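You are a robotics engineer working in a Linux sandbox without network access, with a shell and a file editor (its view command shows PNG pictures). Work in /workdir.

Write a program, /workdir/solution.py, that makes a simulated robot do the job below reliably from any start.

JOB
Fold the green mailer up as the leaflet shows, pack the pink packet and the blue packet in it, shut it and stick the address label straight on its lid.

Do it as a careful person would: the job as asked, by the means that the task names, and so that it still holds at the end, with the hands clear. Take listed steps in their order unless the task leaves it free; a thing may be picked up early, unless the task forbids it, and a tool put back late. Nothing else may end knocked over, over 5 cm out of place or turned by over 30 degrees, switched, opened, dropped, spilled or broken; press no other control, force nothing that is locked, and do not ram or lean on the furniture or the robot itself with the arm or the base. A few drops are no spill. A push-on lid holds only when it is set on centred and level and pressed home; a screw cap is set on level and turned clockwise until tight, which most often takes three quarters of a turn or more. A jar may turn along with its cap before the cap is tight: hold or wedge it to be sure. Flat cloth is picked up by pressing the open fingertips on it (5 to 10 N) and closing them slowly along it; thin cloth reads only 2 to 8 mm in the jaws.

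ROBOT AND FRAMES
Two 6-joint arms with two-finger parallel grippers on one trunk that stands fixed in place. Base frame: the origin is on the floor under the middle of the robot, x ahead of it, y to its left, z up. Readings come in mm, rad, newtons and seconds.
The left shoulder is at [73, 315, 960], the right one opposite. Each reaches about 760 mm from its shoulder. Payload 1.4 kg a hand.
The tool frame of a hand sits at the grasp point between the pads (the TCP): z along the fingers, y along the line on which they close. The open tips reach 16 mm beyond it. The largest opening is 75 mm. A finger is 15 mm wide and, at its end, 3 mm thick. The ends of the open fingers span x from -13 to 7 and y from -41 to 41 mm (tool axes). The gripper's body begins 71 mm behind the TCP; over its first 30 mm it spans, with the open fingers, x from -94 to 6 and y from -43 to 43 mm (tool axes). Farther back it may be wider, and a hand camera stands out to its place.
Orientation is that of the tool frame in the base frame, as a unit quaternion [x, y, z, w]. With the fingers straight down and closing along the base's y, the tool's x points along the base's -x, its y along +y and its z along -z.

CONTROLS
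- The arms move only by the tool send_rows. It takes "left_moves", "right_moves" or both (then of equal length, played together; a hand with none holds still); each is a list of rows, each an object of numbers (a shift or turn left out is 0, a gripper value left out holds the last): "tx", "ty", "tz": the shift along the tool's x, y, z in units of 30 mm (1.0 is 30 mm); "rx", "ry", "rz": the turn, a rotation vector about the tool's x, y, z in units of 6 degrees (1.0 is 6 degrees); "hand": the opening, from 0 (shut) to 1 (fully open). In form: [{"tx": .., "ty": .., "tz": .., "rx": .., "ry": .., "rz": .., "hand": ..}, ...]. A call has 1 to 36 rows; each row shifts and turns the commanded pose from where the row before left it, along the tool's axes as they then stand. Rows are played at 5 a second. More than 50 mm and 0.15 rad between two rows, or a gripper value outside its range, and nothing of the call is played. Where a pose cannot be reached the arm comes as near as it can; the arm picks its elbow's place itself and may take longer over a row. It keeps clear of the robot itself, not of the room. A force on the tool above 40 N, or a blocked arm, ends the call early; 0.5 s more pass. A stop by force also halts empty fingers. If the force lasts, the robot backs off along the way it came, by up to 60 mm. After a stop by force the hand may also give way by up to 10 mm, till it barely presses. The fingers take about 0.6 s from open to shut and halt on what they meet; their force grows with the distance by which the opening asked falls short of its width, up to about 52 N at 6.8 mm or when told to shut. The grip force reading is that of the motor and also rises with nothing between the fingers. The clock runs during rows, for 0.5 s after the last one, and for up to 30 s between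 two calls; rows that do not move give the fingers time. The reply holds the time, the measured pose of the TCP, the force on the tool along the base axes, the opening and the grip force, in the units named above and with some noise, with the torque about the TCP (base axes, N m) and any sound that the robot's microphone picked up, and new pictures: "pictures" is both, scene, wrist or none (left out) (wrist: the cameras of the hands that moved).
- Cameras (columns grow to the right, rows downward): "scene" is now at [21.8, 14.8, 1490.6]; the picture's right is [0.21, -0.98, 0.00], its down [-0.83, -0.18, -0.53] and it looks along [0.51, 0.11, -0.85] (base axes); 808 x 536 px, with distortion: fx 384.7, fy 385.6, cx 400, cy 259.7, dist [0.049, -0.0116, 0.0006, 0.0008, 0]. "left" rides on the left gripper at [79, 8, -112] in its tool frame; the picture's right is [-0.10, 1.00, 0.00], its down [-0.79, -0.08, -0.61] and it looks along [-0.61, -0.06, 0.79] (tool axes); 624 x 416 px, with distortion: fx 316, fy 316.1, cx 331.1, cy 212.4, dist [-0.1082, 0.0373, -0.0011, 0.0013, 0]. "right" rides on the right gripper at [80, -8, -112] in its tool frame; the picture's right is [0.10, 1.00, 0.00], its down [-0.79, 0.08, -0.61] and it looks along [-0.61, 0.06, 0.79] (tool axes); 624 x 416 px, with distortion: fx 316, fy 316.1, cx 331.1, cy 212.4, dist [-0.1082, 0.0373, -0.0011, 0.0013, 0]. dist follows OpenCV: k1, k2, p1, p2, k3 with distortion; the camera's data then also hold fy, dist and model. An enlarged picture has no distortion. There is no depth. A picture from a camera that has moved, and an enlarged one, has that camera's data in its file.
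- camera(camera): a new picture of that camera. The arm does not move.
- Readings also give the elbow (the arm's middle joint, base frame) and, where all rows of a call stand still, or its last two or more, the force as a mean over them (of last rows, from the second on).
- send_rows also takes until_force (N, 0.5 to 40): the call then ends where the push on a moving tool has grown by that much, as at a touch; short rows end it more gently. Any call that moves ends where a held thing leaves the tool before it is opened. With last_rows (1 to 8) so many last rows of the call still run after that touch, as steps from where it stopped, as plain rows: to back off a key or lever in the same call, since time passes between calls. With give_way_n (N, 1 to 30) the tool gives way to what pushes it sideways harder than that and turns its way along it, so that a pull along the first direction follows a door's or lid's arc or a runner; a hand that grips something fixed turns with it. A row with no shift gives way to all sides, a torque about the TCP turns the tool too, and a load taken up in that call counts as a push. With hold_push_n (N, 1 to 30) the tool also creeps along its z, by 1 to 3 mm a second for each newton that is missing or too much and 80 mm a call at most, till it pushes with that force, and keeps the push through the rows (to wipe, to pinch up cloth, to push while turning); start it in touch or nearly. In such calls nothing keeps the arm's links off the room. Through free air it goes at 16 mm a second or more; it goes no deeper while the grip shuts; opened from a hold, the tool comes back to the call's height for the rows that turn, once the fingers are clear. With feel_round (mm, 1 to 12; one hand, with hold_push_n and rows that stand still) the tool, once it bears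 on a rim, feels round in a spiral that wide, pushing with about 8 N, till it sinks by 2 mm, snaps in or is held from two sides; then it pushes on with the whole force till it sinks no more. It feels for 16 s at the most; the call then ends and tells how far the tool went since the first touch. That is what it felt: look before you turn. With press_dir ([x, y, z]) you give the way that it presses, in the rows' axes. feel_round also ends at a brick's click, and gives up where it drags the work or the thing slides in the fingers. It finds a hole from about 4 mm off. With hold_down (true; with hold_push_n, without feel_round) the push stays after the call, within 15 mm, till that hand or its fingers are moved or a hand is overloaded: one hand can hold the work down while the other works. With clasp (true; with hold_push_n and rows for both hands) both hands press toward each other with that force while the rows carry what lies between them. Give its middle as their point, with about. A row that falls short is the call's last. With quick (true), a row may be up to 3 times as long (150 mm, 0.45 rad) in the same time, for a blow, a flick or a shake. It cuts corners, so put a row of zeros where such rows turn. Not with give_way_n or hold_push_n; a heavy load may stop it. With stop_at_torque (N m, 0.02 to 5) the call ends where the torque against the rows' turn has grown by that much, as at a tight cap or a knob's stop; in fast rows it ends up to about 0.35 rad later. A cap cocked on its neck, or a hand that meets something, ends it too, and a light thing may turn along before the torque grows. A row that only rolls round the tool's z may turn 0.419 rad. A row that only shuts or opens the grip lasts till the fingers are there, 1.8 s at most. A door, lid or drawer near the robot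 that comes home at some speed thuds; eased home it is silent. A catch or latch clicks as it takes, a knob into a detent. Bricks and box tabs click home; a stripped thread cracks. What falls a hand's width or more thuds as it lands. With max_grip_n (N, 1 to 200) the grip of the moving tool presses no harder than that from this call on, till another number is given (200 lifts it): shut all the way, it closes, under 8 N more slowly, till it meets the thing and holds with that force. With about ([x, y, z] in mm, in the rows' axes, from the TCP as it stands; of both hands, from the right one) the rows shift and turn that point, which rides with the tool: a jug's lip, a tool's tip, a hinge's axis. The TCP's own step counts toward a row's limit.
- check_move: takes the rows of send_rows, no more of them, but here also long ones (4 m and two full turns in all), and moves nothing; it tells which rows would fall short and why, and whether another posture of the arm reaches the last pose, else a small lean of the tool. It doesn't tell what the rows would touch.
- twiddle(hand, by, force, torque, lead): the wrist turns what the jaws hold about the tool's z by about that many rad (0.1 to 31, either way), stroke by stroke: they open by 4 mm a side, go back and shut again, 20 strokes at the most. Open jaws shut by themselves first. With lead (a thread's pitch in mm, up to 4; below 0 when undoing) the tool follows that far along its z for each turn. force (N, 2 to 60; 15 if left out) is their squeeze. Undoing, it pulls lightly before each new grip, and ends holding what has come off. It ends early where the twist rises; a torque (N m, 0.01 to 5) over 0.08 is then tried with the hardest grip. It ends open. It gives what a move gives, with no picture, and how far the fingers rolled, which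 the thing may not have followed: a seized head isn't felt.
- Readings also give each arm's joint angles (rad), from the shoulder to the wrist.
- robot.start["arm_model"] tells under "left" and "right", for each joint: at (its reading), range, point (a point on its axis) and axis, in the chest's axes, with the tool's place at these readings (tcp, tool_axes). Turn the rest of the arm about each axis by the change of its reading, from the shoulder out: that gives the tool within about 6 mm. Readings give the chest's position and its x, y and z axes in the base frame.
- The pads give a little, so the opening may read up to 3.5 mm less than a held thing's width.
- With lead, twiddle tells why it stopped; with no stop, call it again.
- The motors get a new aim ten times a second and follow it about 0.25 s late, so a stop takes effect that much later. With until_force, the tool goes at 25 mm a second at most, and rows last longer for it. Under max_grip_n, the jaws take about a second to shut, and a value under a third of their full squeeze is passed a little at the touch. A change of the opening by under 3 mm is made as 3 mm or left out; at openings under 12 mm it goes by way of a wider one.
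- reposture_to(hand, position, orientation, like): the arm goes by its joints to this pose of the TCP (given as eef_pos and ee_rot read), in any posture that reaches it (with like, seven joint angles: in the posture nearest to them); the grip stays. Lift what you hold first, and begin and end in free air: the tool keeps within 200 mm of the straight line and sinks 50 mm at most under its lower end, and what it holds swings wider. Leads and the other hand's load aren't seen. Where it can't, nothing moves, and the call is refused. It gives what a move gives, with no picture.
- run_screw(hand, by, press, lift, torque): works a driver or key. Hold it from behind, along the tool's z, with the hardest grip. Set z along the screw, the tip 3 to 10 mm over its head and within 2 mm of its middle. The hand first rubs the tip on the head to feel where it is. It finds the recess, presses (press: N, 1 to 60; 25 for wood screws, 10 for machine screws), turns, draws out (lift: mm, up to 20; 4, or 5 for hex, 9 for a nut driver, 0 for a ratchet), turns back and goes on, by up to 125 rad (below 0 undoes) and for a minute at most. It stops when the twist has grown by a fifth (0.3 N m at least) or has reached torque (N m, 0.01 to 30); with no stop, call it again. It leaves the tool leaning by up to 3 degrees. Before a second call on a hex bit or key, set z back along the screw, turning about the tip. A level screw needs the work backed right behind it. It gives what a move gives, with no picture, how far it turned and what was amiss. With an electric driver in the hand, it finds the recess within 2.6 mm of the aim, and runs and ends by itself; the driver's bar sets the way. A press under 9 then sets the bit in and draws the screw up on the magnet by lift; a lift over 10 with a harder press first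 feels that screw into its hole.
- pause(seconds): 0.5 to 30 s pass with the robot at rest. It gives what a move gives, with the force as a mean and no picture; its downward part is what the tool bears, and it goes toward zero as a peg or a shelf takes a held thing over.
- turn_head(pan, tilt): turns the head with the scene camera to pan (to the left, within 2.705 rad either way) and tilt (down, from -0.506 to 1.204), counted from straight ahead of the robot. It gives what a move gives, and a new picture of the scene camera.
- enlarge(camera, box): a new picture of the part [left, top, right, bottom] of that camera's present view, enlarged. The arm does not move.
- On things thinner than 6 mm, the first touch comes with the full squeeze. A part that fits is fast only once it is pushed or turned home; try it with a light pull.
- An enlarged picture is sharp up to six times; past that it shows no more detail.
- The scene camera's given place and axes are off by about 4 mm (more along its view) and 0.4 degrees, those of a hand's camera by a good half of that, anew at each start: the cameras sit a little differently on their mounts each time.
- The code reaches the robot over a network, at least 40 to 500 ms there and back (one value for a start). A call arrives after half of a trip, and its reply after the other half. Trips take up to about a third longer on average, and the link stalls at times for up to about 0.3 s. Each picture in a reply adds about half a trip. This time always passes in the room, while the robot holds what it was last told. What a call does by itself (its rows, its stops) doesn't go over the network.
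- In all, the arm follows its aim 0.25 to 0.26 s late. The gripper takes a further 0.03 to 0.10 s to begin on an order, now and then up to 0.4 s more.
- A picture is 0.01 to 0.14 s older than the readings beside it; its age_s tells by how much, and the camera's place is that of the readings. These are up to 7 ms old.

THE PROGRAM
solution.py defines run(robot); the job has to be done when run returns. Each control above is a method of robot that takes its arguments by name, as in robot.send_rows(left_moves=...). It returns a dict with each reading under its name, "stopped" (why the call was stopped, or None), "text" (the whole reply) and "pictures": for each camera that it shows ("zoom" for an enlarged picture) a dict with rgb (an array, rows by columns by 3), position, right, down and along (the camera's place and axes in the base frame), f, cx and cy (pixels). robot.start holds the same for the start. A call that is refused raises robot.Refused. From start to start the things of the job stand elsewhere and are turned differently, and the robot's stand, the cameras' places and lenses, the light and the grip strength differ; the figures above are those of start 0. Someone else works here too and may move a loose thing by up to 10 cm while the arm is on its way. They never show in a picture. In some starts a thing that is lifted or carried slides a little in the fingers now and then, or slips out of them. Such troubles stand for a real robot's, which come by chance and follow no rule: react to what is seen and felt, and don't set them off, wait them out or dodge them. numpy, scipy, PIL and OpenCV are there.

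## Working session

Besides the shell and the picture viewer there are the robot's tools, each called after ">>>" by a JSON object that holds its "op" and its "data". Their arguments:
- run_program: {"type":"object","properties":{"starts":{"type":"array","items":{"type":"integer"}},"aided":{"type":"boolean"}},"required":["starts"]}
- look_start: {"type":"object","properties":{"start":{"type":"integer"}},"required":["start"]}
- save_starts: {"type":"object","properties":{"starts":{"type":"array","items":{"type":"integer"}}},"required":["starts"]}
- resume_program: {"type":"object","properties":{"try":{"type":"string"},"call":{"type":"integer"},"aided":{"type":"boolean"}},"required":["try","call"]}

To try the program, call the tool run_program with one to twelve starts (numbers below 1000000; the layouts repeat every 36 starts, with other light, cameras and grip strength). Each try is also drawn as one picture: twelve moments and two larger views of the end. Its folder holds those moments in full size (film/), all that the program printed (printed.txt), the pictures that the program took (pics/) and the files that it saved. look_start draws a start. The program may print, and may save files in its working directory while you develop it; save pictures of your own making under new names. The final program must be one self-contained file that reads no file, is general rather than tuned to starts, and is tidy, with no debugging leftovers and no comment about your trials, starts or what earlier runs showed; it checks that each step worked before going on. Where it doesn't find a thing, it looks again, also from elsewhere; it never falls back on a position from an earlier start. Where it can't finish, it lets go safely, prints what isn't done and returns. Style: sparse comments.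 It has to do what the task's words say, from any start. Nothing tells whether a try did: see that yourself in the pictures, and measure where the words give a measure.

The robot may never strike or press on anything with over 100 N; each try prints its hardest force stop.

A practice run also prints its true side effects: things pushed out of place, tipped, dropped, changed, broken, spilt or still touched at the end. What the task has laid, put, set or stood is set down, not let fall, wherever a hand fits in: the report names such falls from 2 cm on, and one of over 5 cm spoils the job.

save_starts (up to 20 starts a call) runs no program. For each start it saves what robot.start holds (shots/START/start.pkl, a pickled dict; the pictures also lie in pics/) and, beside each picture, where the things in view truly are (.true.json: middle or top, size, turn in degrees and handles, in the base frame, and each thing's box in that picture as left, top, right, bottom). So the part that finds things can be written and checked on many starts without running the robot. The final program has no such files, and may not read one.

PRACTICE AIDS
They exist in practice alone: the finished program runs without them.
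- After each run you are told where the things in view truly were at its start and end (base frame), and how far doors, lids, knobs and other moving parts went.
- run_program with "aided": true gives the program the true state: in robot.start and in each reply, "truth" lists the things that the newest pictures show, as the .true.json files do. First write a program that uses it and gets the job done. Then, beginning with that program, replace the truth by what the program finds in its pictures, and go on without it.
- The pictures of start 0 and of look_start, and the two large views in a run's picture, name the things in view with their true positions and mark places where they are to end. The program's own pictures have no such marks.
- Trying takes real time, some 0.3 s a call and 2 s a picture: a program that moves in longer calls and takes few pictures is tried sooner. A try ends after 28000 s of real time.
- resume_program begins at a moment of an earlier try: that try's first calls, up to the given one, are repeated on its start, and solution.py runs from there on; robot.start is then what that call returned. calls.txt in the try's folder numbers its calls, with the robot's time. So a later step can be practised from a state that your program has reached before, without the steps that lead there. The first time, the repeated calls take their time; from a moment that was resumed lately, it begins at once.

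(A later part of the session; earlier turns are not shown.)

```bash
cd /workdir && cat src/blank.py src/shape.py src/plan.py
```

```text
def mirrored(points):
    return [(-u, v) for u, v in points][::-1]


def symmetric(points):
    return points + mirrored(points)


def blank_panels():
    """Panels by name: parent, a point on the crease, the direction away from it, and the outline."""
    ear = [(85.4, 62.7), (136, 62.7), (139.5, 65.6), (139.5, 104.3), (115.3, 118), (85.4, 120.5)]
    panels = {
        "base": (None, (0, 0), (0, 0), symmetric([(88.5, -59), (88.5, 59)])),
        "front": ("base", (0, -59), (0, -1),
                  symmetric([(5.2, -113.1), (9.1, -117), (10.5, -122.2), (85.4, -122.2), (85.4, -59)])),
        "back": ("base", (0, 59), (0, 1), symmetric([(85.4, 59), (85.4, 122)])),
        "lid": ("back", (0, 122), (0, 1), symmetric([(77.3, 122), (77.3, 236.4)])),
        "tuck": ("lid", (0, 236.4), (0, 1),
                 symmetric([(72, 236.4), (72, 271.5), (70.2, 279.8), (65.8, 286.9), (59, 291.8), (50.5, 293.4)])),
    }
    right = {
        "front ear": ("front", 85.4, [(u, -v) for u, v in ear][::-1]),
        "back ear": ("back", 85.4, ear),
        "wing": ("lid", 77.3, [(77.3, 124), (93.7, 130.8), (104, 138.4), (117, 152.8), (130.7, 173.5),
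                               (130.7, 211.6), (77.3, 229.6)]),
        "outer": ("base", 88.5, [(88.5, -60.1), (151.3, -60.1), (151.3, 60.1), (88.5, 60.1)]),
        "top": ("outer", 151.3, [(151.3, -56.1), (158, -56.1), (158, 56.1), (151.3, 56.1)]),
        "inner": ("top", 158, [(158, -56), (219.1, -53), (219.1, 53), (158, 56)]),
    }
    for s in (1, -1):
        for name, (parent, u, outline) in right.items():
            parent = (parent, s) if parent in right else parent
            panels[name, s] = (parent, (s * u, 0), (s, 0), outline if s > 0 else mirrored(outline))
    return panels


PANELS = blank_panels()
CARD = 3.0


@lru_cache(4096)
def creased(name, angle):
    _, point, away, _ = PANELS[name]
    return nudge(np.array([0, 0, 0, away[1], -away[0], 0]) * math.radians(angle), np.array([*point, CARD / 2]))


def panel_pose(name, angles):
    """A panel's move from its place in the flat blank, for crease angles in degrees."""
    parent = PANELS[name][0]
    return panel_pose(parent, angles) @ creased(name, angles.get(name, 0.0)) if parent else np.eye(4)


def folded(angles):
    return {name: panel_pose(name, angles) for name in PANELS}


def crease_line(name, angles):
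    """A point on a crease, and the axis about which it folds."""
    _, point, away, _ = PANELS[name]
    T = panel_pose(name, angles)
    return apply(T, [*point, CARD / 2]), T[:3, :3] @ [away[1], -away[0], 0]


@lru_cache(None)
def panel_size(name):
    """A panel's length along its crease, and its width from there."""
    _, point, away, outline = PANELS[name]
    out = (np.array(outline) - point) @ away
    return np.ptp(np.array(outline)[out < 0.1] @ away[::-1]), out.max()


def crease_moment(name, angle, rest):
    """The moment (N mm) that holds a crease at this angle."""
    spring = max(12.0, 0.44 * abs(angle) + 5, 0.8 * abs(rest) + 9)
    ears = np.interp(angle, [135, 143], [0, 250]) if name in ("front", "back") else 0
    return ears + 1.35 * panel_size(name)[0] * min(1.0, max(-1.0 if rest < 10 else -0.2, (angle - rest) / spring))


def sprung_back(angle):
    return math.copysign(max(0.0, 0.56 * abs(angle) - 5), angle)
def block(x, y, z):
    return np.array([[a, b, c] for a in x for b in y for c in z], float)


def strung(p, q, pitch):
    return np.linspace(p, q, int(np.linalg.norm(np.subtract(q, p)) / pitch) + 2)


def thinned(points, pitch):
    return points[np.sort(np.unique((points / pitch).round(), axis=0, return_index=True)[1])]


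class Shape:
    """Convex solids, known by their faces and by points along their edges."""

    def __init__(self, *solids, pitch=22.0):
        self.solids = solids
        hulls = [ConvexHull(corners) for corners in solids]
        faces = [np.unique(hull.equations.round(4), axis=0) for hull in hulls]
        self.faces = np.concatenate(faces)
        self.ends = np.cumsum([0] + [len(f) for f in faces])
        edges = [strung(*hull.points[[s[i], s[i - 1]]], pitch) for hull in hulls for s in hull.simplices for i in range(3)]
        self.points = np.concatenate([*solids, thinned(np.concatenate(edges), pitch)])

    def distances(self, points):
        """Each solid's distance from the nearest of the points."""
        heights = self.faces[:, :3] @ points.T + self.faces[:, 3:]
        return np.array([heights[a:b].max(0).min() for a, b in zip(self.ends, self.ends[1:])])


FINGER = np.r_[block((-5, 6.5), (0, 2.5), [14.5]), block((-89, 24), (0, 30), [-50]), block((-89, 10), (0, 30), [-70])]
HAND_BODY = [block((-94, 8), (-43, 43), (-101, -71)), block((-76, -12), (-32, 32), (-200, -100)),
             block((62, 102), (-26, 26), (-135, -100)), block((-10, 70), (-8, 8), (-140, -125))]
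TRUNK = [block((-100, 160), (-470, 470), (855, 900)), block((-100, 115), (-95, 95), (500, 1500))]


@lru_cache(None)
def hand_shape(opening):
    finger = FINGER + [0, opening / 2, 0]
    return Shape(finger, finger * [1, -1, 1], *HAND_BODY)


def panel_points(outline, pitch=7.0):
    outline = np.array(outline, np.float32)
    (u0, v0), (u1, v1) = outline.min(0), outline.max(0)
    inner = [(u, v) for u in np.arange(u0, u1, 3 * pitch) for v in np.arange(v0, v1, 3 * pitch)
             if cv2.pointPolygonTest(outline, (float(u), float(v)), False) > 0]
    rim = np.concatenate([strung(p, q, pitch)[1:] for p, q in zip(outline, np.roll(outline, 1, 0))])
    points = np.r_[rim, np.reshape(inner, (-1, 2))]
    return np.c_[points, np.full(len(points), CARD / 2)]


PANEL_POINTS = {name: panel_points(panel[3]) for name, panel in PANELS.items()}


@lru_cache(256)
def card_points(angles, without=()):
    return np.concatenate([apply(T, PANEL_POINTS[name]) for name, T in folded(dict(angles)).items() if name not in without])
# A hand's part in a step: it exerts force at its point `at` and may touch the panels `on` or the card within `near` of it.
# It is kept on course along the first `free` of its axes and follows the card along the others.
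Touch = namedtuple("Touch", "pose opening force at on axes free near", defaults=(0.0, NONE, TIP, (), np.eye(3), 0, 0))
Stage = namedtuple("Stage", "hands place angles")


def turn(axis, degrees):
    return rot_exp(math.radians(degrees) * unit(axis))


def tipped(point, axis, degrees):
    return nudge(np.r_[NONE, math.radians(degrees) * unit(axis)], np.array(point, float))


def leaning(right, back, spin, side=1):
    """Fingers down in the mailer's axes, the wrist leaning right and back, the camera spun from the front to the right."""
    down = np.array([[0.0, -1, 0], [-1, 0, 0], [0, 0, -1]])
    return rot_y(math.radians(side * right)) @ rot_x(-math.radians(back)) @ rot_z(math.radians(side * spin)) @ down


def posed(R, point, at=TIP):
    return frame(R, np.asarray(point, float) - R @ at)


def backed(touch, shift, **changes):
    return touch._replace(**{"pose": shifted(touch.pose, shift), "force": NONE, "free": 0, **changes})


def carried(touch, move):
    return touch._replace(pose=move @ touch.pose, force=move[:3, :3] @ touch.force, axes=touch.axes @ move[:3, :3].T)


def limbs(arm, q):
    """The hand's pose and points along the arm."""
    T, joints = arm.links(q + arm.offset)
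    _, elbow, wrist, knuckle = apply(arm.base, joints)
    return arm.base @ T, np.array([knuckle, wrist, 0.75 * wrist + 0.25 * elbow, (wrist + elbow) / 2, elbow])


def apart(one, two):
    spare = [np.linalg.norm(one[2][:, None] - two[2], axis=2).min() - 145]
    for (shape, T, _), (other, U, limb) in ((one, two), (two, one)):
        spare += [shape.distances(apply(inverse(T) @ U, other.points)).min() - 15, shape.distances(apply(inverse(T), limb)).min() - 70]
    return min(spare)


def margins(stage, room):
    """Spare distances (mm) from joint limits, the table, the room, the card and the other hand."""
    angles = tuple(stage.angles.items())
    card = apply(stage.place, card_points(angles))
    out = {"card room": room.distances(card[::2]).min() + 5, "card table": card[:, 2].min() - TABLE + 20}
    real, sent = [], []
    for arm, touch in stage.hands.items():
        q, shape, back = arm.solve(touch.pose), hand_shape(4 * round(touch.opening / 4)), inverse(touch.pose)
        reached, limb = limbs(arm, q)
        points = apply(touch.pose, shape.points)
        pressed = q + arm.lean(q, touch.force, touch.at) if touch.force.any() else q
        slack = 100 * min(arm.slack(q), arm.slack(pressed))
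        short = gap(reached, touch.pose)[0] if q[2] + arm.offset[2] < 0.25 else 0
        near = shape.distances(apply(back, card))
        if touch.on or touch.near:
            others = apply(back @ stage.place, card_points(angles, touch.on))
            near[:2] = shape.distances(others[((others - touch.at) ** 2).sum(1) > touch.near ** 2])[:2]
        out[arm.name + " joints"] = min(slack, slack * math.sin(q[4]), 100 * math.sin(q[4]) - 17) - short
        out[arm.name + " table"] = points[shape.points[:, 2] < -45, 2].min() - TABLE - CARD
        out[arm.name + " room"] = min(room.distances(points).min(), room.distances(limb).min() - 45)
        out[arm.name + " fingers"] = 2 * near[:2].min()
        out[arm.name + " card"] = min(near[2:].min(), np.linalg.norm(card[::6, None] - limb, axis=2).min() - 45)
        real.append((shape, touch.pose, limb))
        sent.append(real[-1] if pressed is q else (shape, *limbs(arm, pressed)))
    if len(real) == 2:
        out["hands"] = apart(*real)
        out["commands"] = apart(*sent) + 5 if any(t.force.any() for t in stage.hands.values()) else out["hands"] + 5
    return out


def choose(make, room, ranges, others=(), wanted=15.0, tries=4):
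    """The settings, each given as (liked, low, high), that leave the most room in the stages that make(*settings) gives."""
    liked, low, high = np.array(ranges, float).T
    span = high - low

    def spare(x):
        return np.array([m for stage in make(*(low + (x - 1) * span)) for m in margins(stage, room).values()])

    def misfit(x):
        lack = np.maximum(wanted - spare(x), 0)
        return np.r_[lack * np.sqrt(1 + np.minimum(lack, 2 * wanted) / 4), 12 * (x - 1 - (liked - low) / span)]

    random = np.random.default_rng(0)
    starts = [1 + (np.array(guess) - low) / span for guess in (liked, *others)]
    best = None
    for i in range(len(starts) + tries - 1):
        x = starts[i] if i < len(starts) else min(1 + random.random((15, len(span))), key=lambda x: (misfit(x) ** 2).sum())
        fit = least_squares(misfit, np.clip(x, 1.001, 1.999), bounds=(1, 2), diff_step=0.004, max_nfev=20, ftol=0.02, xtol=0.003)
        if best is None or fit.cost < best.cost:
            best, least = fit, spare(fit.x).min()
        if least > wanted / 2:
            break
    return low + (best.x - 1) * span, least
```

```bash
cd /workdir && cat src/mover.py src/survey.py src/h1.py
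```

```text
class Mover(Body):
    """Moves the hands among the things on the table."""

    def __init__(self, robot):
        super().__init__(robot)
        self.place, self.angles, self.things = np.eye(4), dict.fromkeys(PANELS, 0.0), {}
        self.furnish()

    def furnish(self):
        self.room = Shape(*TRUNK, *self.things.values(), pitch=500)

    def hand(self, side):
        return self.right if side > 0 else self.left

    def stage(self, hands, angles=None, place=None):
        return Stage(hands, self.place if place is None else place, {**self.angles, **(angles or {})})

    def plan(self, what, make, ranges, others=(), ways=((),)):
        """The best of the ways, each a tuple of first arguments for make, followed by its settings."""
        found = []
        for way in ways:
            settings, least = choose(partial(make, *way), self.room, ranges, others)
            found.append((least, [*way, *settings]))
            if least > 8:
                break
        least, settings = max(found, key=lambda f: f[0])
        self.planned(what, make, settings)
        if least < -4:
            raise Failed(f"there is no room to {what}")
        return settings

    def resting(self, arm):
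        return Touch(posed(attitude(-15 * arm.side, 20), [290, 390 * arm.side, 1040]))

    def route(self, arm, touch, wanted):
        """Joint positions by which the arm gets to the pose, as clear of everything as may be."""
        other = self.hand(arm.side)
        opening = max(touch.opening, arm.grip * WIDEST)

        def spare(q):
            hands = {arm: Touch(arm.true_pose(q), opening), other: Touch(other.goal, other.grip * WIDEST)}
            return np.array([m for name, m in margins(self.stage(hands), self.room).items() if "joints" not in name])

        ends = [arm.goal, touch.pose]
        poses = [shifted(T, d) for T in ends for k in (50, 120, 200) for d in (k * UP, -k * T[:3, 2], k * unit([-0.3, arm.side, 1]))]
        poses += [shifted(blend(*ends, 0.5), [x, y * arm.side, z]) for x, y, z in ((0, 0, 120), (0, 120, 80), (-80, 60, 160))]
        nodes = [arm.aim, arm.solve(touch.pose)] + [q for q in map(arm.solve, poses + [self.resting(arm).pose]) if arm.slack(q) > 0.03]
        needed = np.minimum(wanted, np.minimum(spare(nodes[0]), spare(nodes[1])) - 2)
        cost = np.linalg.norm((np.array(nodes)[:, None] - nodes) * [2, 2, 2, 1, 1, 1], axis=2) + 0.05
        tried = set()
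        while True:
            before, way = dijkstra(cost, indices=0, return_predecessors=True)[1], [1]
            while way[0]:
                way.insert(0, before[way[0]])
            new = [leg for leg in zip(way, way[1:]) if leg not in tried]
            if not new:
                return [nodes[i] for i in way]
            for i, j in new:
                along = np.linspace(nodes[i], nodes[j], int(cost[i, j] / 0.09) + 3)
                cost[i, j] = cost[j, i] = cost[i, j] + max(0, max((needed - spare(q)).max() for q in along))
                tried |= {(i, j), (j, i)}

    def travel(self, arm, touch, clearance=15.0):
        way = self.route(arm, touch, clearance)
        path = [q for start, end in zip(way, way[1:]) for q in self.sweep(arm, end, start)]
        grips = np.where(np.arange(len(path)) < len(path) // 2, arm.grip, touch.opening / WIDEST)
        if not self.play({arm: arm.check(path)}, {arm: grips}, {arm: np.zeros((len(path), 6))}):
            raise Failed(f"the {arm.name} arm was stopped on its way")

    def glide(self, *steps, step=15.0, rows=1, **options):
        """Take the hands through these touches in straight lines, with their forces and openings."""
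        arms = list(steps[0])
        paths, grips, leads = ({arm: [] for arm in arms} for _ in range(3))
        last = {arm: (arm.goal, arm.grip, arm.lead) for arm in arms}
        for hands in steps:
            sizes = [gap(last[arm][0], hands[arm].pose) for arm in arms]
            jaws = max(abs(t.opening - last[arm][1] * WIDEST) * t.force.any() for arm, t in hands.items())
            n = max(rows, *(math.ceil(max(d / step, a / 0.1, jaws / 6)) for d, a in sizes))
            for arm in arms:
                touch, (T, grip, lead) = hands[arm], last[arm]
                last[arm] = touch.pose, touch.opening / WIDEST, arm.lean(arm.solve(touch.pose), touch.force, touch.at)
                for s in np.arange(1, n + 1) / n:
                    paths[arm] += arm.check([arm.solve(blend(T, touch.pose, s))])
                    grips[arm].append(min(1.0, max(0.0, grip + s * (last[arm][1] - grip))))
                    leads[arm].append(lead + s * (last[arm][2] - lead))
        if not self.play(paths, grips, leads, **options):
            raise Failed("a hand was stopped")

    def guide(self, steps, limit=5.0, give=5.0, tolerance=4.0):
        """Take the hands through these touches, pressing harder or less as they lag or run ahead."""
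        slip = {arm: np.zeros(3) for arm in steps[0]}
        extra = {arm: np.zeros(3) for arm in steps[0]}
        for hands in steps:
            last = hands is steps[-1]
            for attempt in range(6 if last else 3):
                self.glide({arm: t._replace(pose=shifted(t.pose, slip[arm] @ t.axes), force=t.force + extra[arm] @ t.axes)
                            for arm, t in hands.items()}, rows=1 if attempt else 2)
                lags = []
                for arm, t in hands.items():
                    miss, free = t.axes @ (apply(t.pose, t.at) - apply(arm.pose, t.at)), t.axes[:t.free]
                    lag = miss[:t.free] + slip[arm][:t.free]
                    slip[arm][t.free:] = np.clip(-miss[t.free:], -give, give)
                    more = 0.8 * np.linalg.solve(free @ arm.give(t.at) @ free.T + np.eye(t.free), lag) + 0.04 * lag
                    extra[arm][:t.free] = np.clip(extra[arm][:t.free] + more, -limit, limit)
                    lags.append(np.linalg.norm(lag))
                    self.trace(arm, t, miss, extra[arm])
                if max(lags) < (2.0 if last else tolerance):
                    break
            if max(lags) > 15:
                raise Failed("the card does not follow the hand")

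    def approach(self, arm, touch, away):
        """Bring the hand to the touch from that far away, without its force."""
        self.travel(arm, backed(touch, away))
        self.glide({arm: backed(touch, 4 * unit(away) if touch.force.any() else NONE)})
        self.settle(arm, tries=2)

    def press(self, hands):
        (arm, touch), = hands.items()
        self.approach(arm, touch, 45 * UP)
        self.glide({arm: touch}, rows=4)

    def leave(self, arm, away, opening=None):
        touch = Touch(arm.goal, arm.grip * WIDEST)
        steps = [touch, touch] if arm.lead.any() else []
        if opening is not None:
            touch = touch._replace(opening=opening)
            steps += [touch] * 3
        self.glide(*[{arm: t} for t in steps + [backed(touch, away)]], step=20)
AREA = (140, -720), (860, 720)
# How far off an arm's joints, its base and its camera may be, then the head camera (mm and rad).
ARM_ERRORS = np.repeat([0.02, 0.07, 6, 0.02, 2, 0.005], 3)
HEAD_ERRORS = np.repeat([5, 0.007], 3)
Sighting = namedtuple("Sighting", "arm q way assumed place pivot weight")


class Surveyor(Mover):
    """Finds the things on the table, and the errors of the arms and cameras."""

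    def __init__(self, robot):
        super().__init__(robot)
        self.sight, self.sightings, self.errors = np.eye(4), [], np.zeros(42)
        self.wide = View(robot.turn_head(pan=0, tilt=1.0)["pictures"]["scene"], self.sight)

    def view(self, low, high, top=80):
        """An enlarged picture of that part of the table, without the robot."""
        corners = self.wide.project(block(*zip(low[:2], high[:2]), (TABLE, TABLE + top)))
        box = np.clip([corners.min(0), corners.max(0)], 0, self.wide.rgb.shape[1::-1])
        view = View(self.robot.enlarge(camera="scene", box=box.astype(int).ravel().tolist())["pictures"]["zoom"], self.sight)
        view.hide(self.robot_solids())
        return view

    def robot_solids(self):
        solids, cube = TRUNK[:1], block(*[(-34, 34)] * 3)
        for arm in self.arms:
            joints = limbs(arm, arm.q)[1]
            solids += [apply(arm.pose, solid) for solid in hand_shape(4 * round(arm.opening / 4)).solids]
            solids += [np.r_[cube + p, cube + q] for p, q in zip(joints, joints[1:])]
        return solids

    def rest(self, *arms):
        for arm in arms or self.arms:
            if gap(arm.goal, self.resting(arm).pose)[0] > 5:
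                self.travel(arm, self.resting(arm))

    def viewpoints(self, arm, count):
        """Widely differing poses from which the hand's camera sees much of the blank."""
        random, found = np.random.default_rng(len(self.sightings)), []
        eye, along = np.array([79, 8 * arm.side, -112]), unit([-0.5, -0.06 * arm.side, 0.87])
        for _ in range(4000):
            R = attitude(*random.uniform([-150, -35, -75], [150, 60, 75]))
            ray = R @ along
            target = apply(self.place, [0, 55, 0]) + [*random.uniform(-60, 60, 2), 0]
            touch = Touch(posed(R, target - ray * random.uniform(230, 330), eye))
            if ray[2] < -0.5 and touch.pose[2, 3] > TABLE + 85 and arm.slack(arm.solve(touch.pose)) > 0.15:
                spare = margins(self.stage({arm: touch, self.hand(arm.side): self.resting(self.hand(arm.side))}), self.room)
                if all(m > (15 if "joints" in name else 35) for name, m in spare.items() if not name.startswith("card")):
                    found.append((arm.solve(touch.pose), touch))
            if len(found) > 12 * count:
                break
        chosen = found[:1]
        while len(chosen) < min(count, len(found)):
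            chosen.append(max(found, key=lambda f: min(np.linalg.norm(f[0] - q) for q, _ in chosen)))
        while chosen:
            yield chosen.pop(np.argmin([np.abs(q - arm.aim).max() for q, _ in chosen]))[1]

    def sighting(self, view, arm=None):
        pivot = (arm.pose if arm else self.place)[:3, 3]
        fit = fit_card(view, locate(view, self.place, self.angles, (-8, -4, 0, 4, 8), 80), self.angles, pivot)
        self.noted("sighting", view, fit)
        if fit.agreed < 100 + 4 * fit.missed:
            return []
        spread = np.linalg.inv(fit.information) + np.diag(np.repeat([0.6, 0.002] if arm else [0.3, 0.0005], 3) ** 2)
        return [Sighting(arm, arm and arm.q, arm and arm.way[0], arm.pose @ arm.mount if arm else self.sight,
                         fit.place, pivot, np.linalg.inv(np.linalg.cholesky(spread)))]

    def calibrate(self, count):
        """Look at the flat blank with every camera, and find the errors that make all the sightings agree."""
        self.rest()
        group = self.sighting(self.view_mailer())
        for arm in self.arms:
            for touch in self.viewpoints(arm, count):
                self.travel(arm, touch, 35)
                self.hold(arm, pictures="wrist")
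                view = View(self.reply["pictures"][arm.name], arm.pose @ arm.mount @ inverse(arm.read))
                view.hide(self.robot_solids())
                group += self.sighting(view, arm)
            self.rest(arm)
        self.sightings.append((self.place, group))
        self.adjust()

    def adjust(self):
        def misfit(x):
            errors = x[:42] * np.r_[ARM_ERRORS, ARM_ERRORS, HEAD_ERRORS]
            for arm, e in zip(self.arms, (errors[:18], errors[18:36])):
                arm.offset, arm.base, arm.mount = e[:6], nudge(e[6:12], arm.shoulder), nudge(e[12:], [79, 0, -112])
            self.sight, out = nudge(errors[36:], self.wide.eye), [x]
            for (place, group), (dx, dy, yaw) in zip(self.sightings, x[42:].reshape(-1, 3)):
                self.place = place @ frame(turn(UP, 5 * yaw), [50 * dx, 50 * dy, 0])
                for s in group:
                    camera = s.arm.true_pose(s.q, s.way) @ s.arm.mount if s.arm else self.sight
                    off = s.assumed @ inverse(camera) @ self.place @ inverse(s.place)
                    out.append(s.weight @ np.r_[apply(off, s.pivot) - s.pivot, rot_log(off[:3, :3])])
            return np.concatenate(out)

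        if any(sum(s.arm is arm for _, group in self.sightings for s in group) < (6 if arm else 1) for arm in (*self.arms, None)):
            raise Failed("the cameras do not see enough of the blank")
        self.errors = least_squares(misfit, np.r_[self.errors, NONE], loss="soft_l1", f_scale=3, max_nfev=8, ftol=1e-3).x
        self.noted("adjusted", misfit(self.errors))

    def view_mailer(self):
        card = apply(self.place, card_points(tuple(self.angles.items())))
        return self.view(card.min(0) - 50, card.max(0) + 50, card[:, 2].max() - TABLE)
import pickle,time
np.set_printoptions(precision=1, suppress=True, linewidth=170)
LOG=open('log.txt','w')
def log(*a): print(*a,file=LOG,flush=True)
N=[0]
def noted(b,what,*a):
    if what=='sighting':
        v,F=a; im=np.nan_to_num(v.rgb)[:,:,::-1].astype(np.uint8).copy()
        for p in v.project(contour(v.eye,F.place,F.angles)[0]): cv2.circle(im,tuple(int(round(k)) for k in p),1,(0,0,255))
        cv2.imwrite('s%03d.jpg'%N[0],im); N[0]+=1; d=gap(F.place,b.place); log('sight t',b.reply.get('t'),F.agreed,F.missed,'%.1f %.1f'%(d[0],np.degrees(d[1])))
    else: r=a[0][len(b.errors):].reshape(-1,6); log('adjusted',b.errors,'\nrms',np.sqrt((r**2).mean(1)),b.place[:3,3])
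Surveyor.noted=noted
def run(robot):
    b=Surveyor(robot); b.rest(); v=b.view(*AREA)
    b.place=fit_card(v,locate(v,frame(None,[450,-55,740]),b.angles,range(0,360,6),260),b.angles).place
    b.things={'leaflet':np.array([[x+d*100,y,740+d*300] for x in(540,800) for y in(30,560) for d in(0,1)],float),'feeder':block((200,700),(-600,-150),(740,815))}; b.furnish()
    b.view((140,-650),(760,-100)); b.view((180,0),(720,520))
    b.calibrate(10)
    log(b.reply['t'])
    pickle.dump((b.sight,b.errors,[(P,[(s.arm and s.arm.name,*s[1:]) for s in g]) for P,g in b.sightings]),open('cal.pkl','wb'))
    robot.turn_head(pan=2.5,tilt=0)
```

```bash
cd /workdir && cat src/sight.py src/label.py
```

```text
def tint(rgb, colour):
    """Above zero where a pixel has the colour."""
    r, g, b = np.moveaxis(rgb, -1, 0)
    excess, least = {"green": (g - np.maximum(r, b), 0.11), "blue": (b - np.maximum(r, g), 0.25),
                     "pink": (np.minimum((r + b) / 2 - g, r - b), 0.16)}[colour]
    return excess / ((r + g + b) / 3 + 15) - least


class Chart:
    """A level grid of points, to which pictures are mapped."""

    def __init__(self, low, high, pitch, height=TABLE):
        self.low, self.pitch, self.height = np.array(low[:2], float), pitch, height
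        x, y = np.meshgrid(*(np.arange(a, b, pitch) for a, b in zip(self.low, high)))
        self.points = np.dstack([x, y, np.full(x.shape, height)])

    def cells(self, points):
        return (np.asarray(points)[..., :2] - self.low) / self.pitch

    def shadow(self, solids, eye):
        """The cells that these convex solids hide from the eye."""
        mask = np.zeros(self.points.shape[:2], np.uint8)
        for points in solids:
            cast = eye + (points - eye) * (self.height - eye[2]) / np.minimum(points[:, 2:] - eye[2], -1)
            cv2.fillConvexPoly(mask, cv2.convexHull((8 * self.cells(cast)).astype(np.int32)), 1, shift=3)
        return mask > 0

    def patches(self, mask, least):
        """The points of each connected patch of at least that area, the largest first."""
        count, index = cv2.connectedComponents(mask.astype(np.uint8), connectivity=4)
        areas = np.bincount(index.ravel()) * self.pitch ** 2
        return [self.points[index == i, :2].astype(np.float32) for i in np.argsort(-areas) if i and areas[i] > least]


class View:
    """A picture with the pose of its camera."""

    def __init__(self, picture, correction):
        axes = Rotation.from_matrix(np.transpose([picture[axis] for axis in ("right", "down", "along")])).as_matrix()
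        self.correction, self.pose = correction, correction @ frame(axes, picture["position"])
        self.eye = self.pose[:3, 3]
        self.focus, self.centre = np.array([picture["f"], picture.get("fy", picture["f"])]), (picture["cx"], picture["cy"])
        self.lens = picture.get("dist", np.zeros(5))
        self.rgb = cv2.GaussianBlur(np.float32(picture["rgb"]), (0, 0), 0.7)

    def project(self, points):
        local = apply(inverse(self.pose), points)
        x, y = np.moveaxis(np.clip(local[..., :2] / np.maximum(local[..., 2:], 1), -1.5, 1.5), -1, 0)
        r, (k1, k2, p1, p2) = x * x + y * y, self.lens[:4]
        scale = 1 + r * (k1 + k2 * r) + 2 * (p1 * y + p2 * x)
        return np.float32(np.stack([x * scale + p2 * r, y * scale + p1 * r], -1) * self.focus + self.centre)

    def sample(self, points):
        """The colours at a grid of points; not a number where they are hidden or out of view."""
        return cv2.remap(self.rgb, self.project(points), None, cv2.INTER_LINEAR, borderValue=[np.nan] * 3)

    def hide(self, solids):
        mask = np.zeros(self.rgb.shape[:2], np.uint8)
        for points in solids:
            if ((points - self.eye) @ self.pose[:3, 2]).min() > 30:
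                cv2.fillConvexPoly(mask, cv2.convexHull(self.project(points).astype(np.int32)), 1)
        self.rgb[cv2.dilate(mask, np.ones((11, 11))) > 0] = np.nan

    def edges(self, points, normals, reach):
        """How far along each normal the green ends, sought within `reach` pixels, and a pixel's size there."""
        pixel = (points - self.eye) @ self.pose[:3, 2] / self.focus[0]
        steps = np.arange(-reach, reach + 1.0)
        green = tint(self.sample(points[:, None] + (normals * pixel[:, None])[:, None] * steps[:, None]), "green")
        inner, outer = green[:, :-1], green[:, 1:]
        found = np.where((inner > 0) & (outer <= 0), steps[:-1] + inner / np.maximum(inner - outer, 1e-6), np.inf)
        return found[np.arange(len(found)), np.abs(found).argmin(1)] * pixel, pixel


def panel_rim(name):
    """Points round a panel, the way out at each, and whether the edge is a cut one."""
    outline = np.array(PANELS[name][3], np.float32)
    sense = np.sign(cv2.contourArea(outline, True))
    rim = [(*point, *unit([q[1] - p[1], p[0] - q[0]]) * sense)
           for p, q in zip(outline, np.roll(outline, -1, 0)) for point in strung(p, q, 4.5)[1:-1]]
    points, out = np.hsplit(np.array(rim), 2)
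    cut = [all(cv2.pointPolygonTest(np.float32(panel[3]), tuple(p), False) < 0 for panel in PANELS.values()) for p in points + out]
    return np.c_[points, np.zeros(len(rim))], np.c_[out, np.zeros(len(rim))], np.array(cut)


RIMS = {name: panel_rim(name) for name in PANELS}
BOUNDS = {name: ConvexHull(panel[3]).equations for name, panel in PANELS.items()}


def hangs_from(name, crease):
    return name is not None and (name == crease or hangs_from(PANELS[name][0], crease))


def card_solids(place, angles):
    return [apply(place @ T, [(u, v, CARD / 2) for u, v in PANELS[name][3]]) for name, T in folded(angles).items()]


def first_hit(eye, points, poses):
    """Where the ray to each point meets the card, as a share of the way to the point."""
    nearest = np.full(len(points), np.inf)
    for name, T in poses.items():
        start = apply(inverse(T), eye)
        rays = apply(inverse(T), points) - start
        share = (CARD * (start[2] > 0) - start[2]) / rays[:, 2]
        inside = ((start + share[:, None] * rays)[:, :2] @ BOUNDS[name][:, :2].T + BOUNDS[name][:, 2]).max(1) < 0.3
        nearest = np.where(inside & (share > 0), np.minimum(nearest, share), nearest)
    return nearest


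def contour(eye, place, angles):
    """Where the eye sees the green of the card end: the points, their normals and their panels' numbers."""
    poses, rows = {name: place @ T for name, T in folded(angles).items()}, []
    for number, (name, T) in enumerate(poses.items()):
        points, out, cut = RIMS[name]
        points, out = apply(T, points + CARD * UP * (apply(inverse(T), eye)[2] > 0)), out @ T[:3, :3].T
        rays = unit(points - eye)
        across = np.cross(rays, np.cross(T[:3, 2], out))
        normals = unit(across)
        facing = (normals * out).sum(1) * (np.linalg.norm(across, axis=1) > 0.5)
        brown = cut & ((rays * out).sum(1) < -0.7)
        rows.append(np.c_[points, normals * np.sign(facing)[:, None], brown, np.full(len(cut), number)][np.abs(facing) > 0.06])
    rows = np.concatenate(rows)
    behind = first_hit(eye, rows[:, :3] + 3.5 * rows[:, 3:6], poses)
    rows = rows[np.isinf(behind) | ((rows[:, 6] > 0) & (behind > 1.01))]
    return rows[:, :3], rows[:, 3:6], rows[:, 7].astype(int)


def locate(view, place, angles, yaws, reach):
    """The place, turned by one of the yaws and within reach of this one, where the card best covers the green."""
    middle = apply(place, [0, 55, 0])
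    wide, close = Chart(middle - 280 - reach, middle + 280 + reach, 4), Chart(middle - 280, middle + 280, 4)
    green = np.float32(np.nan_to_num(np.sign(tint(view.sample(wide.points), "green"))))
    found = []
    for yaw in yaws:
        turned = tipped(middle, UP, yaw) @ place
        cover = cv2.matchTemplate(green, np.float32(close.shadow(card_solids(turned, angles), view.eye)), cv2.TM_CCORR)
        _, score, _, cell = cv2.minMaxLoc(cover)
        found.append((score, shifted(turned, [*(4 * np.array(cell) - reach), 0])))
    return max(found, key=lambda f: f[0])[1]


# `agreed` and `missed` count the visible points of the contour that do and do not lie on an edge in the picture.
Fit = namedtuple("Fit", "place angles information agreed missed")


def fit_card(view, place, angles, pivot=None):
    """Fit the place and the angles of the loose creases; with a pivot the card may also leave the table."""
    loose = [name for name, angle in angles.items() if angle % 90]
    hangs = np.array([[hangs_from(name, crease) for crease in loose] for name in PANELS])
    lying = 1e-5 if pivot is None else 1
    prior = np.r_[30, 30, 30 * lying, 0.2 * lying, 0.2 * lying, 0.2, [0.08] * len(loose)] ** -2.0
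    pivot, angles, total = place[:3, 3] if pivot is None else pivot, dict(angles), np.zeros(len(prior))
    for reach in (30, 24, 18, 13, 9, 7, 5, 4, 4):
        points, normals, panels = contour(view.eye, place, angles)
        offsets, pixel = view.edges(points, normals, reach)
        hinges = [(np.cross(place[:3, :3] @ axis, points - apply(place, point)) * normals).sum(1)
                  for point, axis in (crease_line(name, angles) for name in loose)]
        slopes = np.c_[normals, np.cross(points - pivot, normals), np.reshape(hinges, (-1, len(points))).T * hangs[panels]]
        found, step = np.isfinite(offsets), np.zeros(len(prior))
        slopes, wanted = slopes[found] / pixel[found, None], offsets[found] / pixel[found]
        for _ in range(5):
            weighted = slopes.T / (1 + ((wanted - slopes @ step) * 4 / reach) ** 2)
            information = weighted @ slopes + np.diag(prior)
            step = np.linalg.solve(information, weighted @ wanted - prior * total)
        total += step
        place = nudge(step, pivot) @ place
        angles.update({name: angles[name] + math.degrees(change) for name, change in zip(loose, step[6:])})
    seen, close = np.isfinite(view.sample(points[None])[0, :, 0]), np.abs(offsets) < 2.5 * pixel
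    return Fit(place, angles, information, (seen & close).sum(), (seen & ~close).sum())


PACKET = block((-41, 41), (-25, 25), (-9, 9))
LABEL = block((-50, 50), (-46, 46), [0])
FEEDER = block((-60, 60), (-15, 96), (-75, 0))


def closed(mask, cells):
    return cv2.morphologyEx(np.uint8(mask), cv2.MORPH_CLOSE, cv2.getStructuringElement(cv2.MORPH_ELLIPSE, (cells, cells))) > 0


def rectangles(chart, mask, smallest, largest):
    """The poses of the patches of that size, with x along their length."""
    for points in chart.patches(mask, 0.5 * smallest[0] * smallest[1]):
        centre, size, yaw = cv2.minAreaRect(points)
        if np.all((smallest < -np.sort(np.negative(size))) & (-np.sort(np.negative(size)) < largest)):
            yield frame(turn(UP, yaw + 90 * (size[0] < size[1])), [*centre, chart.height])


def find_packet(view, area, colour):
    chart = Chart(*area, 1.5, TABLE + 9)
    return next(rectangles(chart, closed(tint(view.sample(chart.points), colour) > 0, 25), (76, 44), (104, 72)), None)


def find_label(view, area, wood):
    """The pale rectangle that lies on the dark feeder, with y toward the feeder's back."""
    chart = Chart(*area, 1.5, TABLE + 75)
    shade = view.sample(chart.points) / wood
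    pale, dark = (shade[..., 2] > 1.25 * shade[..., 0]) & (shade[..., 0] > 0.68), np.nan_to_num(np.sign(0.55 - shade[..., 0]))
    poses = [T @ frame(turn(UP, yaw)) for T in rectangles(chart, closed(pale, 5), (93, 85), (107, 99)) for yaw in (0, 90, 180, 270)]
    fits = [dark[chart.shadow([apply(T, FEEDER)], view.eye) & ~chart.shadow([apply(T, LABEL)], view.eye)].mean() for T in poses]
    return poses[np.argmax(fits)] if poses and max(fits) > 0.4 else None


def wood_colour(view, place):
    """The colour of the table round the mailer."""
    colours = view.sample(Chart(place[:3, 3] - [50, 350, 0], place[:3, 3] + [200, 350, 0], 8).points)
    return np.median(colours[colours[..., 0] > 1.35 * colours[..., 2]], axis=0)
LABEL = np.array([100.0, 92.0])
LABEL_SPOT = np.array([18.0, 1.5, 64.0])


def label_grip(label, dip, slant, camera, droop=0.0, shift=0.0):
    """Fingers on the label's near corner, bending it up by `dip`; the rest of it slopes by `droop`."""
    near = tipped([0, 46, 0], [-1, 0, 0], droop) @ tipped([0, -15, 0], [-1, 0, 0], dip - droop)
    return Touch(label @ near @ shifted(gripping(-camera * (33 + shift), -32, 90 + slant, camera), -CARD / 2 * UP))


class Labeller(Closer):
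    def plan_label(self, label, place):
        left, right = self.arms
        spot = place @ frame(None, LABEL_SPOT)

        def stages(camera, slant, take, lay, *pin):
            taken = label_grip(label, take, -camera * slant, camera)
            laid = label_grip(spot, lay, -camera * slant, camera, self.droop(lay))._replace(on=("lid", "tuck", "front"))
            held = {left: self.rubbing(-1, 0, 5, *pin, place)}
            return [self.stage({right: backed(taken, d, opening=18 + take)}, place=place) for d in (NONE, -25 * label[:3, 1], 60 * UP)] + [
                self.stage({right: backed(laid, d, opening=12), **held}, place=place) for d in (NONE, -35 * place[:3, 1])] + [
                self.stage({right: backed(laid, 60 * UP)}, place=place)]

        return self.plan("stick the label on", stages, [(30, -30, 55), (8, 6, 50), (10, 8, 50)] + PIN[1:], ways=[(-1,), (1,)])

    def droop(self, dip):
        return max(0.0, (23 - dip) / 2.2)

    def rubbing(self, side, u, v, right, back, spin, place=None):
        place = self.place if place is None else place
        return Touch(place @ posed(leaning(right, back, spin, side), LABEL_SPOT + [u, v, 2]), force=-7 * UP, near=25)

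    def stick_label(self):
        left, right = self.arms
        label = self.label
        camera, slant, take, lay, *pin = self.plan_label(label, self.place)
        grip = partial(label_grip, slant=-camera * slant, camera=camera)
        self.travel(left, self.resting(left))
        taken = grip(label, take)
        self.approach(right, backed(taken, NONE, opening=14 + take), -25 * label[:3, 1])
        self.glide({right: taken}, rows=6, max_grip_n=200)
        self.snap("pinched", "right")
        rolled = carried(taken, label @ tipped([-camera * 17, 0, 0], [0, camera, 0], 16) @ inverse(label))
        self.glide({right: rolled}, rows=4)
        self.glide({right: backed(rolled, 55 * UP + 10 * camera * label[:3, 0])}, step=6)
        self.snap("peeled", "right")
        if right.miss()[2] > 7:
            raise Failed("the label does not come off the feeder")
        self.glide({right: grip(shifted(label, 70 * UP), take, droop=take)})
        self.snap("lifted", "right")
        spot = self.place @ frame(None, LABEL_SPOT)
        self.travel(right, grip(shifted(spot, 70 * UP), lay, droop=lay))
        self.glide({right: grip(shifted(spot, 45 * UP), lay, droop=lay)})
        self.settle(right)
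        self.snap("over")
        self.glide({right: grip(shifted(spot, 15 * UP), lay, droop=lay)}, step=4)
        self.snap("near")
        self.glide(*[{right: grip(spot, lay, droop=droop)} for droop in np.linspace(lay, lay / 2, 4)], step=3)
        self.snap("half")
        self.glide(*[{right: grip(spot, lay, droop=droop)} for droop in np.linspace(lay / 2, 1, 4)], step=3)
        self.settle(right)
        self.snap("laid")
        self.press({left: self.rubbing(-1, 0, 5, *pin)})
        self.snap("held")
        self.leave(right, -35 * self.place[:3, 1] + 15 * UP, 12)
        self.snap("free")
        self.travel(right, self.resting(right))
        self.leave(left, 12 * UP)
        for u, v in ((0, 31), (33, 31), (33, 0), (33, -31), (0, -31), (-33, -31), (-33, 0), (-33, 31)):
            dab = self.rubbing(-1, u, v, *pin)
            self.glide(*[{left: t} for t in (backed(dab, 10 * UP), backed(dab, NONE), dab, dab, backed(dab, NONE), backed(dab, 10 * UP))], rows=2)
        self.travel(left, self.resting(left))
        self.snap("done")
```

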